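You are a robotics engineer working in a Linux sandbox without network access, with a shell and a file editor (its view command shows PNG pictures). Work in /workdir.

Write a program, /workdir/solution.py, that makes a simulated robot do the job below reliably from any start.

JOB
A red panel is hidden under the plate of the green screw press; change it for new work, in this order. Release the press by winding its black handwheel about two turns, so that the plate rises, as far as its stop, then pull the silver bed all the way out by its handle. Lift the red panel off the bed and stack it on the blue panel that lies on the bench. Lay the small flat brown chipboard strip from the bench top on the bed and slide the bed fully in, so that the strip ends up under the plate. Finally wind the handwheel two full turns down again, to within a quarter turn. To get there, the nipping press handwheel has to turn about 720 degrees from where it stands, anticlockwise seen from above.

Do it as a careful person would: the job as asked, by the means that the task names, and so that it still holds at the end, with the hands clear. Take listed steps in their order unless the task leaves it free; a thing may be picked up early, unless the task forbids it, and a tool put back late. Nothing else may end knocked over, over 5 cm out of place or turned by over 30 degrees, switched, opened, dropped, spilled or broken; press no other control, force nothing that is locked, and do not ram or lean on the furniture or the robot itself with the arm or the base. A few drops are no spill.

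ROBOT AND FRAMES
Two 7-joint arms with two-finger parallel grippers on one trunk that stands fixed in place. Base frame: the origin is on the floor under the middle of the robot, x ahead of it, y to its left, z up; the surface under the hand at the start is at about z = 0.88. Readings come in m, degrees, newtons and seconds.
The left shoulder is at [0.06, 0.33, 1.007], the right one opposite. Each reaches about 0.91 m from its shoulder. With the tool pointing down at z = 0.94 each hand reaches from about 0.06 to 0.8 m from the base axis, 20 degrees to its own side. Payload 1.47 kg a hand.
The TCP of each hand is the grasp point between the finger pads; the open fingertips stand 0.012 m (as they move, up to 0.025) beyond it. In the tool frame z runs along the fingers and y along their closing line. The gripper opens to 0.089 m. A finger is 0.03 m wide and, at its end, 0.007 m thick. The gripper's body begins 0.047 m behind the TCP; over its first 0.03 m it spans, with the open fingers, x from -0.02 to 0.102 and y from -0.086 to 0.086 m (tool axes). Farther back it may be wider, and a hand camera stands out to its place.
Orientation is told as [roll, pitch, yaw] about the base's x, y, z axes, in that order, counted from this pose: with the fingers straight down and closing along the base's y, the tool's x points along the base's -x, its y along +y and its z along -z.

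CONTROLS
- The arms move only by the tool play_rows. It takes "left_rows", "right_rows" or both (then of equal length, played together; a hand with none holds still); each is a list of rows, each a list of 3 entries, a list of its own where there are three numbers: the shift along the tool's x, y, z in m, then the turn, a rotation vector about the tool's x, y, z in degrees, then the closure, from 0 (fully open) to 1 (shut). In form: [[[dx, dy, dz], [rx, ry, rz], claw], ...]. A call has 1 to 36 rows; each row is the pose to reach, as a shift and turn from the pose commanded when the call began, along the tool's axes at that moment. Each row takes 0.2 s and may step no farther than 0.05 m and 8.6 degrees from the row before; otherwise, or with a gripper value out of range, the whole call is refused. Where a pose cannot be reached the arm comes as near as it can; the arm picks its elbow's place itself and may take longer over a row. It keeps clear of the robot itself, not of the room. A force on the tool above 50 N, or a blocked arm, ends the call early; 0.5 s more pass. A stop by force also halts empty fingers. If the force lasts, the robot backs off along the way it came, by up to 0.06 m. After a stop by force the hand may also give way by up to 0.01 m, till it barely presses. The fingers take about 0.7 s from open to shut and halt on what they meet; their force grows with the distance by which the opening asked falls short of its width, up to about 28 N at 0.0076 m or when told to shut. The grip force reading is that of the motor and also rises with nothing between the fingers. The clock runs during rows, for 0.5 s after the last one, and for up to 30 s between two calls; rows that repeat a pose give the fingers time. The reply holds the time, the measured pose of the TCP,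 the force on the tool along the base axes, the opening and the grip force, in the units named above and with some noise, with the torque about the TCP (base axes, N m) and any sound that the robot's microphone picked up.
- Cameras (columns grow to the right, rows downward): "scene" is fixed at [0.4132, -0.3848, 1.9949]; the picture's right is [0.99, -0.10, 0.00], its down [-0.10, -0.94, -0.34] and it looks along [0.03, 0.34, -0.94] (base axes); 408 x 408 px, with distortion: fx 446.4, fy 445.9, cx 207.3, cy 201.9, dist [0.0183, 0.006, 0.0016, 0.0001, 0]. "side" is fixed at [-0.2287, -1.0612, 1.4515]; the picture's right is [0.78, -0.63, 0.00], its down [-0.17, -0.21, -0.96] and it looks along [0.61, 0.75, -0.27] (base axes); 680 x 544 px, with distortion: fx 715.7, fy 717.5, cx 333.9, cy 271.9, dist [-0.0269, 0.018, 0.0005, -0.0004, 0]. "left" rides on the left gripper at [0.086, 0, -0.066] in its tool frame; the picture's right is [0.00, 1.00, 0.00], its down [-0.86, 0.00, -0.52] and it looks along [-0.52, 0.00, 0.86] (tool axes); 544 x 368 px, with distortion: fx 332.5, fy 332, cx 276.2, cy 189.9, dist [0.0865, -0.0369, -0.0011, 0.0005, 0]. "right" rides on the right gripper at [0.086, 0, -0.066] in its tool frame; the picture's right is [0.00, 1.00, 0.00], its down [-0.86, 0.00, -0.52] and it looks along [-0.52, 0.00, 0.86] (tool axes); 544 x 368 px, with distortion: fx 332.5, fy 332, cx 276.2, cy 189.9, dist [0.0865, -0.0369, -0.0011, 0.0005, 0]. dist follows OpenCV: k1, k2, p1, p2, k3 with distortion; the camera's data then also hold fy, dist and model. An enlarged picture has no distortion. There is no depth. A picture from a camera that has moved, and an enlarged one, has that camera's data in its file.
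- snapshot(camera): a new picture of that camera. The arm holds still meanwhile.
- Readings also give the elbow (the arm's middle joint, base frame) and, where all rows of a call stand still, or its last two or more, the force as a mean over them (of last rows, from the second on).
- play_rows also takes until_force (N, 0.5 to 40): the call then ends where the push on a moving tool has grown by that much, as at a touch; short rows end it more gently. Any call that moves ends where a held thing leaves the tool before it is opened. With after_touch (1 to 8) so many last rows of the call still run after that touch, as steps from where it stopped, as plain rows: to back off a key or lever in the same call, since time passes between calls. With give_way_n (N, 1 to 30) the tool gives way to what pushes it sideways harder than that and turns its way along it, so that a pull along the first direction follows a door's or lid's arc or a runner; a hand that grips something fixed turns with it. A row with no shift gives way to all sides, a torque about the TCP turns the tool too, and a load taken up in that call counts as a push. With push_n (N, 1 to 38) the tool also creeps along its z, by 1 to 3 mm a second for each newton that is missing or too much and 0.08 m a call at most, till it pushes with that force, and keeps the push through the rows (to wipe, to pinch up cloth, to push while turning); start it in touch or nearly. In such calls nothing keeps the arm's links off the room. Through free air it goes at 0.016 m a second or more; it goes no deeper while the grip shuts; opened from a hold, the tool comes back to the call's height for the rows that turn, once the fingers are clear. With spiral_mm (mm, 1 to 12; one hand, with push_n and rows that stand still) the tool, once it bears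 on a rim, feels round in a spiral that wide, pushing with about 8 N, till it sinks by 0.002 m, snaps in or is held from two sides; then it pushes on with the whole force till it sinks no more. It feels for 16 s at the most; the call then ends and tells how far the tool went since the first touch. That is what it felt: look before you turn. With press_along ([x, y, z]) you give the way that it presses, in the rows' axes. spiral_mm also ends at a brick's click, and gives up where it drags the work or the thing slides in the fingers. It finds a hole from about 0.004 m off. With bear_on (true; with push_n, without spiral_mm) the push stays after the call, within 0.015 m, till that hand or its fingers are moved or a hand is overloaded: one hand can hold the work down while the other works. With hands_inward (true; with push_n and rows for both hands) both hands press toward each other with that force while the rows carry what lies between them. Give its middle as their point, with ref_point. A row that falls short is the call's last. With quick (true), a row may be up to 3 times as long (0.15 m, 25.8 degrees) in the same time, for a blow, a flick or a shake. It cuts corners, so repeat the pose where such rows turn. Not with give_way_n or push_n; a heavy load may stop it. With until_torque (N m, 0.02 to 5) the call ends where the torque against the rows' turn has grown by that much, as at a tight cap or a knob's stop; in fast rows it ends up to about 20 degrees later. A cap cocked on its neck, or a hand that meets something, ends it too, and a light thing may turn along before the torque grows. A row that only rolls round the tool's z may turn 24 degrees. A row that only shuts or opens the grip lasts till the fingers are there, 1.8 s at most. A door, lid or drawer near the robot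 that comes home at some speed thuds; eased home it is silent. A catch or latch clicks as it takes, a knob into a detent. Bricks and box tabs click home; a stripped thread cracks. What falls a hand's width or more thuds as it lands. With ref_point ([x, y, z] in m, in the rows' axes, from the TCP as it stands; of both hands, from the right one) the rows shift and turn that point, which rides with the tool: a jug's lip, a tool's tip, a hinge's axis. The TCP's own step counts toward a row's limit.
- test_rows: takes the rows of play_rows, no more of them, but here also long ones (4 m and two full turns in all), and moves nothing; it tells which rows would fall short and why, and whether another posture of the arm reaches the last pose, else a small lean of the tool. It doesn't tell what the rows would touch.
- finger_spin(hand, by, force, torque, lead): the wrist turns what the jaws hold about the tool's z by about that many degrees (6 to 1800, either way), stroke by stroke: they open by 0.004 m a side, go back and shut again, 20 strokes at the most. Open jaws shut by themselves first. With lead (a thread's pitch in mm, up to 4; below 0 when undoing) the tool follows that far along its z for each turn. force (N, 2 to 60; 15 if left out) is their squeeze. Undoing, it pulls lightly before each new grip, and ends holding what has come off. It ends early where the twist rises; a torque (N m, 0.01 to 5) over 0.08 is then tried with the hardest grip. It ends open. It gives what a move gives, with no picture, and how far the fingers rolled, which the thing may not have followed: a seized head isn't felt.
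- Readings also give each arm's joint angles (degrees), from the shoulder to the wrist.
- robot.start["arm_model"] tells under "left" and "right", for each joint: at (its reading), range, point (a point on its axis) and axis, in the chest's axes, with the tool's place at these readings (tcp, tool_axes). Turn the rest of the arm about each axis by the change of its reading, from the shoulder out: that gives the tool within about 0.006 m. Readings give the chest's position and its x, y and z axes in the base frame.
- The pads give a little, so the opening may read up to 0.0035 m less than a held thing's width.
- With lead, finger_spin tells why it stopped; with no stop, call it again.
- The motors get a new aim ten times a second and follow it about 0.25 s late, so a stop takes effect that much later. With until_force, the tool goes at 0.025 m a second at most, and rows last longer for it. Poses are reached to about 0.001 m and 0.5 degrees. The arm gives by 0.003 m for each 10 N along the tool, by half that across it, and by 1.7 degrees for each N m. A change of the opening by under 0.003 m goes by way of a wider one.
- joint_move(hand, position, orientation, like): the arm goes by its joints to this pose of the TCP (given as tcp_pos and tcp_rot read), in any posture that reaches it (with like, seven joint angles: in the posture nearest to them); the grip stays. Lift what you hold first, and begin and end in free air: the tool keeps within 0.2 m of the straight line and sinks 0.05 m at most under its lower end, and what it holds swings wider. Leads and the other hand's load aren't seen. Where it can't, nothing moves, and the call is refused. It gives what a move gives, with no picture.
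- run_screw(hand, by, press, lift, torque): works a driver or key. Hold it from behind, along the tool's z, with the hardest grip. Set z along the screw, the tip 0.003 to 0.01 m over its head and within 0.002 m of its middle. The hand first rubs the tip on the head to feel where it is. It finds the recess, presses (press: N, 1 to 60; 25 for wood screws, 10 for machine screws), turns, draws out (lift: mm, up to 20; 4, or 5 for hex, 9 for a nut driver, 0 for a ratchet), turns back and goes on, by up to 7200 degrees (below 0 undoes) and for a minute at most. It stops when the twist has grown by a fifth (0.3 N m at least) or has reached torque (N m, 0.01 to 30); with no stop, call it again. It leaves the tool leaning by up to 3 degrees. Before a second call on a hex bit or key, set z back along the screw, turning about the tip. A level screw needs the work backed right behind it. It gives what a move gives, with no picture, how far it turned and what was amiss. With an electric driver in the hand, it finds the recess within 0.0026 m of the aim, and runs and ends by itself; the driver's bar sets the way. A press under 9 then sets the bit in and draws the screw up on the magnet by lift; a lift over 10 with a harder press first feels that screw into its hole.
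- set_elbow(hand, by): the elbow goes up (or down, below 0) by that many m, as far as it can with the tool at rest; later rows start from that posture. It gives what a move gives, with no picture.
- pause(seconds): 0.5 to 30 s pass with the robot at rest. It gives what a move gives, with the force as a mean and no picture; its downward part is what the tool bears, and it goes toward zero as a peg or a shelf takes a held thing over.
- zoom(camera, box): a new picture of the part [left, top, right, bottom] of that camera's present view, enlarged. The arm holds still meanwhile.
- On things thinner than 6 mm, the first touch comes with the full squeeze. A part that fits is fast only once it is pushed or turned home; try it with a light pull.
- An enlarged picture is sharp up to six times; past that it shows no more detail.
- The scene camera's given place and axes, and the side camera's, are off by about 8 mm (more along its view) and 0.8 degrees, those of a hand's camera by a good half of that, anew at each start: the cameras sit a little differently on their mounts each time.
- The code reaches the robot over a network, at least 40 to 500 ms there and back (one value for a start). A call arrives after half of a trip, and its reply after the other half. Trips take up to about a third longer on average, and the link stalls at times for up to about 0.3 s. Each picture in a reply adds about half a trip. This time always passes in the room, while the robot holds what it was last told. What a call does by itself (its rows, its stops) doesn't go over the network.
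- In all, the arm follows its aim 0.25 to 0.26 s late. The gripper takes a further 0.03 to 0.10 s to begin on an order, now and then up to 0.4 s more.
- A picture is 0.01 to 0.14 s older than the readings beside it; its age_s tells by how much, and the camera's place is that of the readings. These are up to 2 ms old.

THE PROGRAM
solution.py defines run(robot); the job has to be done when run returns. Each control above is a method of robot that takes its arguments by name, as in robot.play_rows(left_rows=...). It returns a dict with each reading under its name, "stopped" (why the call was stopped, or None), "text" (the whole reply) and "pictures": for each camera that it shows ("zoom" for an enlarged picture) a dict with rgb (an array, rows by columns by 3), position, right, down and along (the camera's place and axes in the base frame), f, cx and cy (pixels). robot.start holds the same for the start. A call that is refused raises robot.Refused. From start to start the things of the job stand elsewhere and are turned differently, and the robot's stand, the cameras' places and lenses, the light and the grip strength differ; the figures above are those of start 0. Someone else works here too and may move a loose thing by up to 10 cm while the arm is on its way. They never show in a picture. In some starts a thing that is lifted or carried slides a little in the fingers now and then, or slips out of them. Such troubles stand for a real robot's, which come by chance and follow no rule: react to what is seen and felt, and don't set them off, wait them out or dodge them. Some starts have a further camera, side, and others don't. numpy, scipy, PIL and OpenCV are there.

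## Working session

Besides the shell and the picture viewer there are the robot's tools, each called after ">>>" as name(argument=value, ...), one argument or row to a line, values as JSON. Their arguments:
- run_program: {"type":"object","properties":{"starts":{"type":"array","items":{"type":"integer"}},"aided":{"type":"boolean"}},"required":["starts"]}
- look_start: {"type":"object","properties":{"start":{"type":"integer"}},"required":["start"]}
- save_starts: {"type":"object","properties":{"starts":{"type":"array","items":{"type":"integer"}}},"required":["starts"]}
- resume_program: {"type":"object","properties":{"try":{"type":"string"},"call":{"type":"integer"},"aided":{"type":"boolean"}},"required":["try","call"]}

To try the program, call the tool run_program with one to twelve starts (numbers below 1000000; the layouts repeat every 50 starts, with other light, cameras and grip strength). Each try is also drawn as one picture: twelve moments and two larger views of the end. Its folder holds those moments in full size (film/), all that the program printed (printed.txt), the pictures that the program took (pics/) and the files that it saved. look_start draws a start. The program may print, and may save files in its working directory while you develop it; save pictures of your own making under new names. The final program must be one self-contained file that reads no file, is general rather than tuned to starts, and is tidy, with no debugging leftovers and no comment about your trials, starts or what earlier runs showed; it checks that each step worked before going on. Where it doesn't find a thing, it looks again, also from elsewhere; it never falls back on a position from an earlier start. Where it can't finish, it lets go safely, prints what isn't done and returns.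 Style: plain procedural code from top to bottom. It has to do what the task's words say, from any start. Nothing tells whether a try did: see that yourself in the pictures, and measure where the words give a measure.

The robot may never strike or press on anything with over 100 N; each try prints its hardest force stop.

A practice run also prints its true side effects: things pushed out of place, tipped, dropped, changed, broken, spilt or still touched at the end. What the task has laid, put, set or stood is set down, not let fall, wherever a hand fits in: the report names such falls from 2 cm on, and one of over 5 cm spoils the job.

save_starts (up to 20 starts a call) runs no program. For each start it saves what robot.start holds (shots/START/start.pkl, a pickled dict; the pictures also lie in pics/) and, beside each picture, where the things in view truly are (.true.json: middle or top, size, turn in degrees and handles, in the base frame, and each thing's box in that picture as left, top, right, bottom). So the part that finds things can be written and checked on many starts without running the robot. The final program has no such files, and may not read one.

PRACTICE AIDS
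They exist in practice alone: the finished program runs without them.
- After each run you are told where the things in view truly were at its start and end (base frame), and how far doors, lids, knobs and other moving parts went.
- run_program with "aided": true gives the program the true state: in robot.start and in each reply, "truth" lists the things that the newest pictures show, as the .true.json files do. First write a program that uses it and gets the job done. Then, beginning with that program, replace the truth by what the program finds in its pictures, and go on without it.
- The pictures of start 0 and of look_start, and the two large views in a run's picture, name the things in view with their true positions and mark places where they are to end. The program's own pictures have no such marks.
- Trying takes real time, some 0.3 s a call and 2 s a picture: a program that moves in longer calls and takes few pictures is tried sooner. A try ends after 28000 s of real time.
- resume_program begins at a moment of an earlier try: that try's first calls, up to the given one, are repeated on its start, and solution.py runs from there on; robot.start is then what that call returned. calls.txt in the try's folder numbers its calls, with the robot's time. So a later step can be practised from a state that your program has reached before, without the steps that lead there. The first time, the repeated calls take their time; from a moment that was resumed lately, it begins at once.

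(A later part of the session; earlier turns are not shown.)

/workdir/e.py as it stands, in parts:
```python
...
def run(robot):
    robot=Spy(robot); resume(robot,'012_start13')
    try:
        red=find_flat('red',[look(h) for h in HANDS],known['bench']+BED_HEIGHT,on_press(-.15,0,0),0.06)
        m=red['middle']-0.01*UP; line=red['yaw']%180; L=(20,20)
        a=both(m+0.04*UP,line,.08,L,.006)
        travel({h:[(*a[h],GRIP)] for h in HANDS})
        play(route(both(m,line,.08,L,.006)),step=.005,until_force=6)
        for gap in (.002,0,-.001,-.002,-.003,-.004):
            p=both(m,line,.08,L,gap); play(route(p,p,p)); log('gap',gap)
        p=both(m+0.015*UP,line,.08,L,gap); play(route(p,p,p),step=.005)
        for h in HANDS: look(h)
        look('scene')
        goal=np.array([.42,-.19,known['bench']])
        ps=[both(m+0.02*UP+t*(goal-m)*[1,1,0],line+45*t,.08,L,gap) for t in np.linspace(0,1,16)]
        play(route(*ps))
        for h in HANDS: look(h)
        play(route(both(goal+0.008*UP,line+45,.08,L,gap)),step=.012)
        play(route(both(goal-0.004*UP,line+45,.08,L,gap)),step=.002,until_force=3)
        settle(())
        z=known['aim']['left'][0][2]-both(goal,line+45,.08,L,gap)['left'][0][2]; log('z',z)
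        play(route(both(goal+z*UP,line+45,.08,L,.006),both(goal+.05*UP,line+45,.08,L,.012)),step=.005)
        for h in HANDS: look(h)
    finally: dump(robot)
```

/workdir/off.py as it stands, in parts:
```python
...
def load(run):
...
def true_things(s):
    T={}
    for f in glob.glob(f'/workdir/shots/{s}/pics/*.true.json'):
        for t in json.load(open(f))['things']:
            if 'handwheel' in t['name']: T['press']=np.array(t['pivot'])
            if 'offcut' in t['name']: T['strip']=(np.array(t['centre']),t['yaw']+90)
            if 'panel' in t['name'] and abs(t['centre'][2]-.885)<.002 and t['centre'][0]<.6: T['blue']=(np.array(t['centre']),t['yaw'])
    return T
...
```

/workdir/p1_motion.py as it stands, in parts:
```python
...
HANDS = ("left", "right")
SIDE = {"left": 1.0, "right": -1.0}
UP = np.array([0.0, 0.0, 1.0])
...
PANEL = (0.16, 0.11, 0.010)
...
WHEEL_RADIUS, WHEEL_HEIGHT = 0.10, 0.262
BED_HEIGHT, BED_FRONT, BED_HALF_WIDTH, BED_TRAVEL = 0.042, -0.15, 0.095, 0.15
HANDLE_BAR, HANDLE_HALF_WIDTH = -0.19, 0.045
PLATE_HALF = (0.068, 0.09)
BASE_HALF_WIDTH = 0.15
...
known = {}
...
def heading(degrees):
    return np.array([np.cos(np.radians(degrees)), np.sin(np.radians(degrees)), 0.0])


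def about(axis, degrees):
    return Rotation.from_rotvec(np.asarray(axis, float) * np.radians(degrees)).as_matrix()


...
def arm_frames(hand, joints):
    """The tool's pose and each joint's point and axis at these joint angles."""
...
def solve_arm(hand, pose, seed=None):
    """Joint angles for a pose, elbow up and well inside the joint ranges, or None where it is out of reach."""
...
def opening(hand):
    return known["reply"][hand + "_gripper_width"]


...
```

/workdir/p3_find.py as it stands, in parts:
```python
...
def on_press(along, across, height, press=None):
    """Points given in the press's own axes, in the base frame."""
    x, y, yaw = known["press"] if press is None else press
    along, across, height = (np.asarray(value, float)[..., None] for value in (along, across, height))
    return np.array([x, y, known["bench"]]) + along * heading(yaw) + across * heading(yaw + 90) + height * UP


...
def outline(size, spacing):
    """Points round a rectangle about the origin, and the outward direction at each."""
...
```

View /workdir/v/m.png

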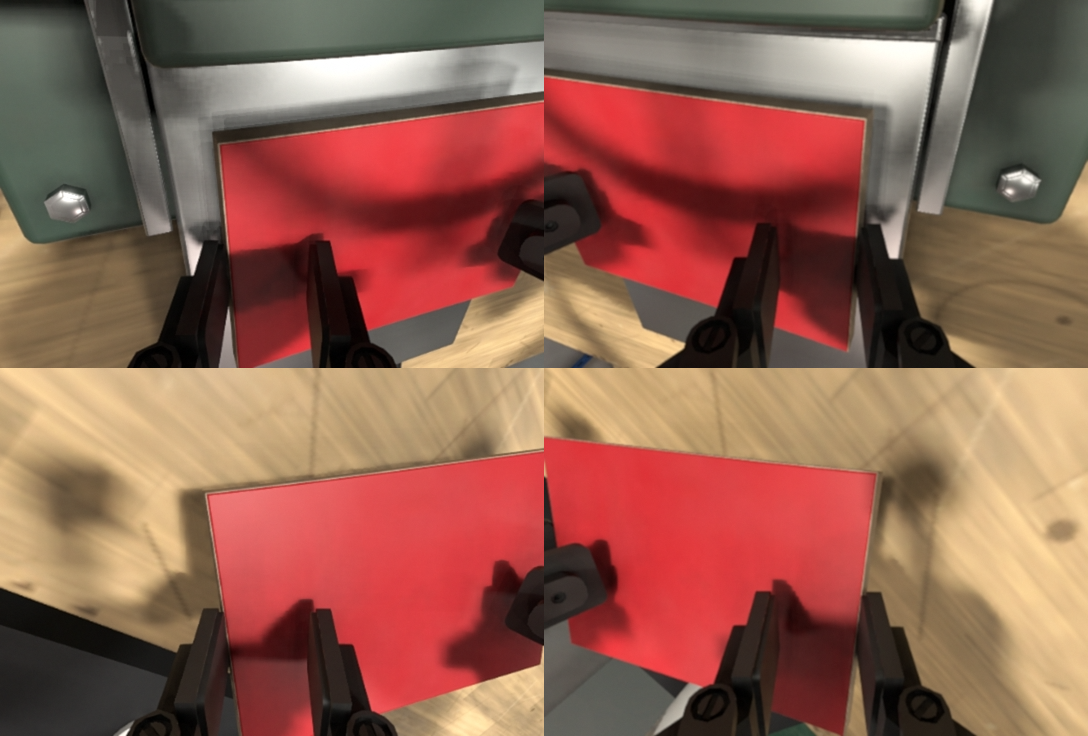

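```bash
cd /workdir
cat > p5_room.py <<'EOF'

# ---------------------------------------------------------------- room for the hands

def fingertip(width):
    """How far the fingertips stand beyond the TCP at this opening."""
    return np.sqrt(0.055 ** 2 - (width / 2 - 0.009) ** 2) - 0.030


def hand_points(pose, width):
    """Points all over the outside of a hand: fingers, knuckles, body, wrist and camera."""
    slices = [(0, 0.015, width / 2 + 0.007, fingertip(width)), (0, 0.016, width / 2 + 0.012, 0.005),
              (0, 0.018, width / 2 + 0.024, -0.015), (0, 0.02, width / 2 + 0.04, -0.035),
              (0, 0.02, width / 2 + 0.04, -0.07), (-0.01, 0.05, 0.05, -0.11), (0, 0.045, 0.045, -0.16),
              (0, 0.045, 0.045, -0.21), (0, 0.05, 0.05, -0.26), (0.084, 0.02, 0.02, -0.047), (0.084, 0.02, 0.02, -0.09)]
    points = [[x + i * half_x, j * half_y, z] for x, half_x, half_y, z in slices for i in (-1, 0, 1) for j in (-1, 0, 1)]
    return pose[0] + np.array(points) @ pose[1].T


def edge_points(thing, margin=0.0):
    points = outline(np.array(thing["size"][:2]) + 2 * margin, 0.01)[0]
    return thing["middle"] + np.c_[points, np.zeros(len(points))] @ about(UP, thing["yaw"]).T


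def beyond(points, thing):
    """How far each point lies outside the thing's outline, seen from above; below 0 inside it."""
    local = ((points - thing["middle"]) @ about(UP, thing["yaw"]))[..., :2]
    return (np.abs(local) - np.array(thing["size"][:2]) / 2).max(-1)


def press_room(points, pulled):
    """The least distance of these points from the press, with its bed `pulled` out, and from what stands beside it."""
    local = (points - on_press(0, 0, 0)) @ about(UP, known["press"][2])
    along, across, height = local[:, 0], np.abs(local[:, 1]), local[:, 2]
    blocks = [(BED_FRONT - pulled, BED_HALF_WIDTH, BED_HEIGHT),
              (HANDLE_BAR - pulled - 0.006, HANDLE_HALF_WIDTH + 0.006, BED_HEIGHT + 0.006),
              (BED_FRONT, np.inf, 0.03), (-PLATE_HALF[0], BASE_HALF_WIDTH, WHEEL_HEIGHT)]
    gaps = [[front - along, across - half_width, height - top] for front, half_width, top in blocks]
    gaps.append([-0.115 - along, 0.24 - across, 0 * height])
    gaps.append([np.hypot(along, across) - WHEEL_RADIUS - 0.012, WHEEL_HEIGHT - 0.01 - height, 0 * height])
    return np.linalg.norm(np.maximum(gaps, 0), axis=1).min()


def at_ease(poses):
    """Whether the arms reach these poses with bent elbows and wrists, clear of each other."""
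    limbs = []
    for hand, pose in poses.items():
        joints = solve_arm(hand, pose)
        if joints is None or joints[3] < 45 or joints[5] < 18 or abs(joints[6]) > 140:
            return False
        points = arm_frames(hand, joints)[2][[1, 3, 5, 6]]
        limbs.append(np.linspace(points[:-1], points[1:], 6).reshape(-1, 3))
    return len(limbs) == 1 or np.linalg.norm(limbs[0][:, None] - limbs[1], axis=-1).min() > 0.15
EOF
cat > p6_panel.py <<'EOF'

# ---------------------------------------------------------------- carrying the panel between two hands

EDGE_OPENING = 0.02


def edge_poses(middle, line, hold, gap):
    """Both hands at opposite edges of a panel, each `gap` outside it with the pad of its outer finger.

    `middle` is that of the panel's top face, `line` the heading from the right hand to the left one, and
    `hold` the panel's extent along that line and how far each hand leans outward.
    """
    poses = {}
    for hand in HANDS:
        outward, camera_side = SIDE[hand] * heading(line), heading(line - 90)
        sin, cos = np.sin(np.radians(hold[hand])), np.cos(np.radians(hold[hand]))
        along = -sin * outward - cos * UP
        contact = middle + (hold["span"] / 2 + gap) * outward + (0.002 + 0.007 * sin - PANEL[2]) * UP
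        position = contact - EDGE_OPENING / 2 * (cos * outward - sin * UP) - fingertip(EDGE_OPENING) * along
        poses[hand] = position, np.column_stack([camera_side, np.cross(along, camera_side), along])
    return poses


def line_of(panel, span):
    return (panel["yaw"] + (0 if span == PANEL[0] else 90)) % 180
EOF
cat > t8.py <<'EOF'
exec(open('off.py').read())
d,V=load('012_start13'); known.update(d['known'])
t0=time.time()
for s in range(30):
    T=true_things(s); known['press']=np.r_[T['press'][:2],0]
    blue=dict(middle=np.r_[T['blue'][0][:2],.90],yaw=T['blue'][1],size=PANEL)
    out=[]
    for span in PANEL[:2]:
        line=line_of(blue,span); ok=[]
        for l in (20,30,42):
            for r in (20,30):
                hold=dict(span=span,left=l,right=r); P=edge_poses(blue['middle'],line,hold,0.006)
                if at_ease(P):
                    pts=np.vstack([hand_points(P[h],.02) for h in HANDS])
                    ok.append((l,r,round(1000*press_room(pts,.15)),round(1000*press_room(pts,.03))))
        out.append((round(line),ok[:2]))
    print(s,blue['middle'][:2],'panel room',round(1000*press_room(edge_points(blue),.15)),round(1000*press_room(edge_points(blue),.03)),out)
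print(time.time()-t0)
EOF
python3 t8.py
```

```text
0 [ 0.372 -0.268] panel room 173 179 [(151, []), (61, [(20, 20, 109, 145), (20, 30, 109, 145)])]
1 [ 0.411 -0.272] panel room 97 97 [(57, [(20, 20, 58, 58), (20, 30, 58, 58)]), (147, [(20, 20, 27, 27), (20, 30, 0, 0)])]
2 [ 0.505 -0.296] panel room 57 57 [(177, []), (87, [(20, 20, 58, 58), (20, 30, 58, 58)])]
3 [ 0.49  -0.169] panel room 0 23 [(115, [(20, 20, 0, 0), (20, 30, 0, 0)]), (25, [])]
4 [ 0.367 -0.096] panel room 25 107 [(49, [(20, 20, 2, 48), (30, 20, 0, 40)]), (139, [(20, 20, 43, 82), (20, 30, 43, 50)])]
5 [ 0.447 -0.107] panel room 0 54 [(166, []), (76, [(20, 20, 0, 32), (20, 30, 0, 32)])]
6 [ 0.307 -0.093] panel room 36 150 [(108, [(20, 20, 47, 114), (20, 30, 47, 119)]), (18, [(20, 20, 0, 92), (30, 20, 0, 76)])]
7 [ 0.412 -0.04 ] panel room 0 101 [(89, [(20, 20, 20, 71), (20, 30, 20, 71)]), (179, [])]
8 [ 0.407 -0.358] panel room 96 96 [(136, [(20, 20, 29, 29), (20, 30, 0, 0)]), (46, [])]
9 [0.371 0.107] panel room 0 106 [(136, [(20, 20, 0, 50), (20, 30, 0, 41)]), (46, [(20, 20, 29, 65), (30, 20, 25, 56)])]
10 [ 0.53  -0.326] panel room 12 21 [(36, []), (126, [(20, 20, 0, 0), (20, 30, 0, 0)])]
11 [ 0.535 -0.241] panel room 55 55 [(90, [(20, 20, 27, 41), (20, 30, 27, 41)]), (0, [])]
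12 [ 0.318 -0.435] panel room 196 196 [(1, []), (91, [(20, 20, 178, 178), (20, 30, 177, 177)])]
13 [0.509 0.046] panel room 0 0 [(75, [(20, 20, 0, 42), (20, 30, 0, 42)]), (165, [(20, 20, 0, 0)])]
14 [ 0.35 -0.24] panel room 146 163 [(116, [(20, 20, 90, 110), (20, 30, 90, 104)]), (26, [])]
15 [0.364 0.078] panel room 0 69 [(8, []), (98, [(20, 20, 4, 50), (20, 30, 3, 45)])]
16 [0.494 0.041] panel room 0 0 [(77, [(20, 20, 0, 24), (20, 30, 0, 24)]), (167, [(20, 20, 0, 0)])]
17 [ 0.402 -0.089] panel room 0 37 [(8, [(20, 20, 0, 0), (30, 20, 0, 0)]), (98, [(20, 20, 0, 41), (20, 30, 0, 41)])]
18 [0.488 0.047] panel room 0 0 [(176, []), (86, [(20, 20, 0, 34), (20, 30, 0, 34)])]
19 [ 0.335 -0.088] panel room 0 98 [(17, [(20, 20, 0, 41), (30, 20, 0, 34)]), (107, [(20, 20, 33, 87), (20, 30, 33, 90)])]
20 [0.386 0.051] panel room 0 41 [(19, []), (109, [(20, 20, 0, 31), (20, 30, 0, 25)])]
21 [ 0.384 -0.369] panel room 167 167 [(155, []), (65, [(20, 20, 136, 136), (20, 30, 136, 136)])]
22 [ 0.495 -0.194] panel room 0 6 [(154, [(20, 20, 0, 0), (20, 30, 0, 0)]), (64, [(20, 20, 0, 8), (20, 30, 0, 8)])]
23 [ 0.36  -0.315] panel room 141 141 [(146, [(20, 20, 59, 59), (20, 30, 24, 24)]), (56, [(20, 20, 89, 107), (20, 30, 89, 107)])]
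24 [ 0.464 -0.245] panel room 43 99 [(67, [(20, 20, 2, 50), (20, 30, 2, 50)]), (157, [(20, 20, 16, 16), (20, 30, 0, 0)])]
25 [ 0.549 -0.171] panel room 11 11 [(7, []), (97, [(20, 20, 2, 14), (20, 30, 2, 12)])]
26 [0.476 0.03 ] panel room 0 0 [(161, [(20, 20, 0, 0), (20, 30, 0, 0)]), (71, [(20, 20, 0, 12), (20, 30, 0, 12)])]
27 [ 0.508 -0.114] panel room 0 0 [(93, [(20, 20, 0, 0), (20, 30, 0, 0)]), (3, [])]
28 [ 0.333 -0.161] panel room 20 111 [(66, [(20, 20, 0, 54), (30, 20, 0, 46)]), (156, [])]
29 [ 0.352 -0.28 ] panel room 92 166 [(77, [(20, 20, 48, 111), (20, 30, 48, 111)]), (167, [])]
9.54663634300232
```

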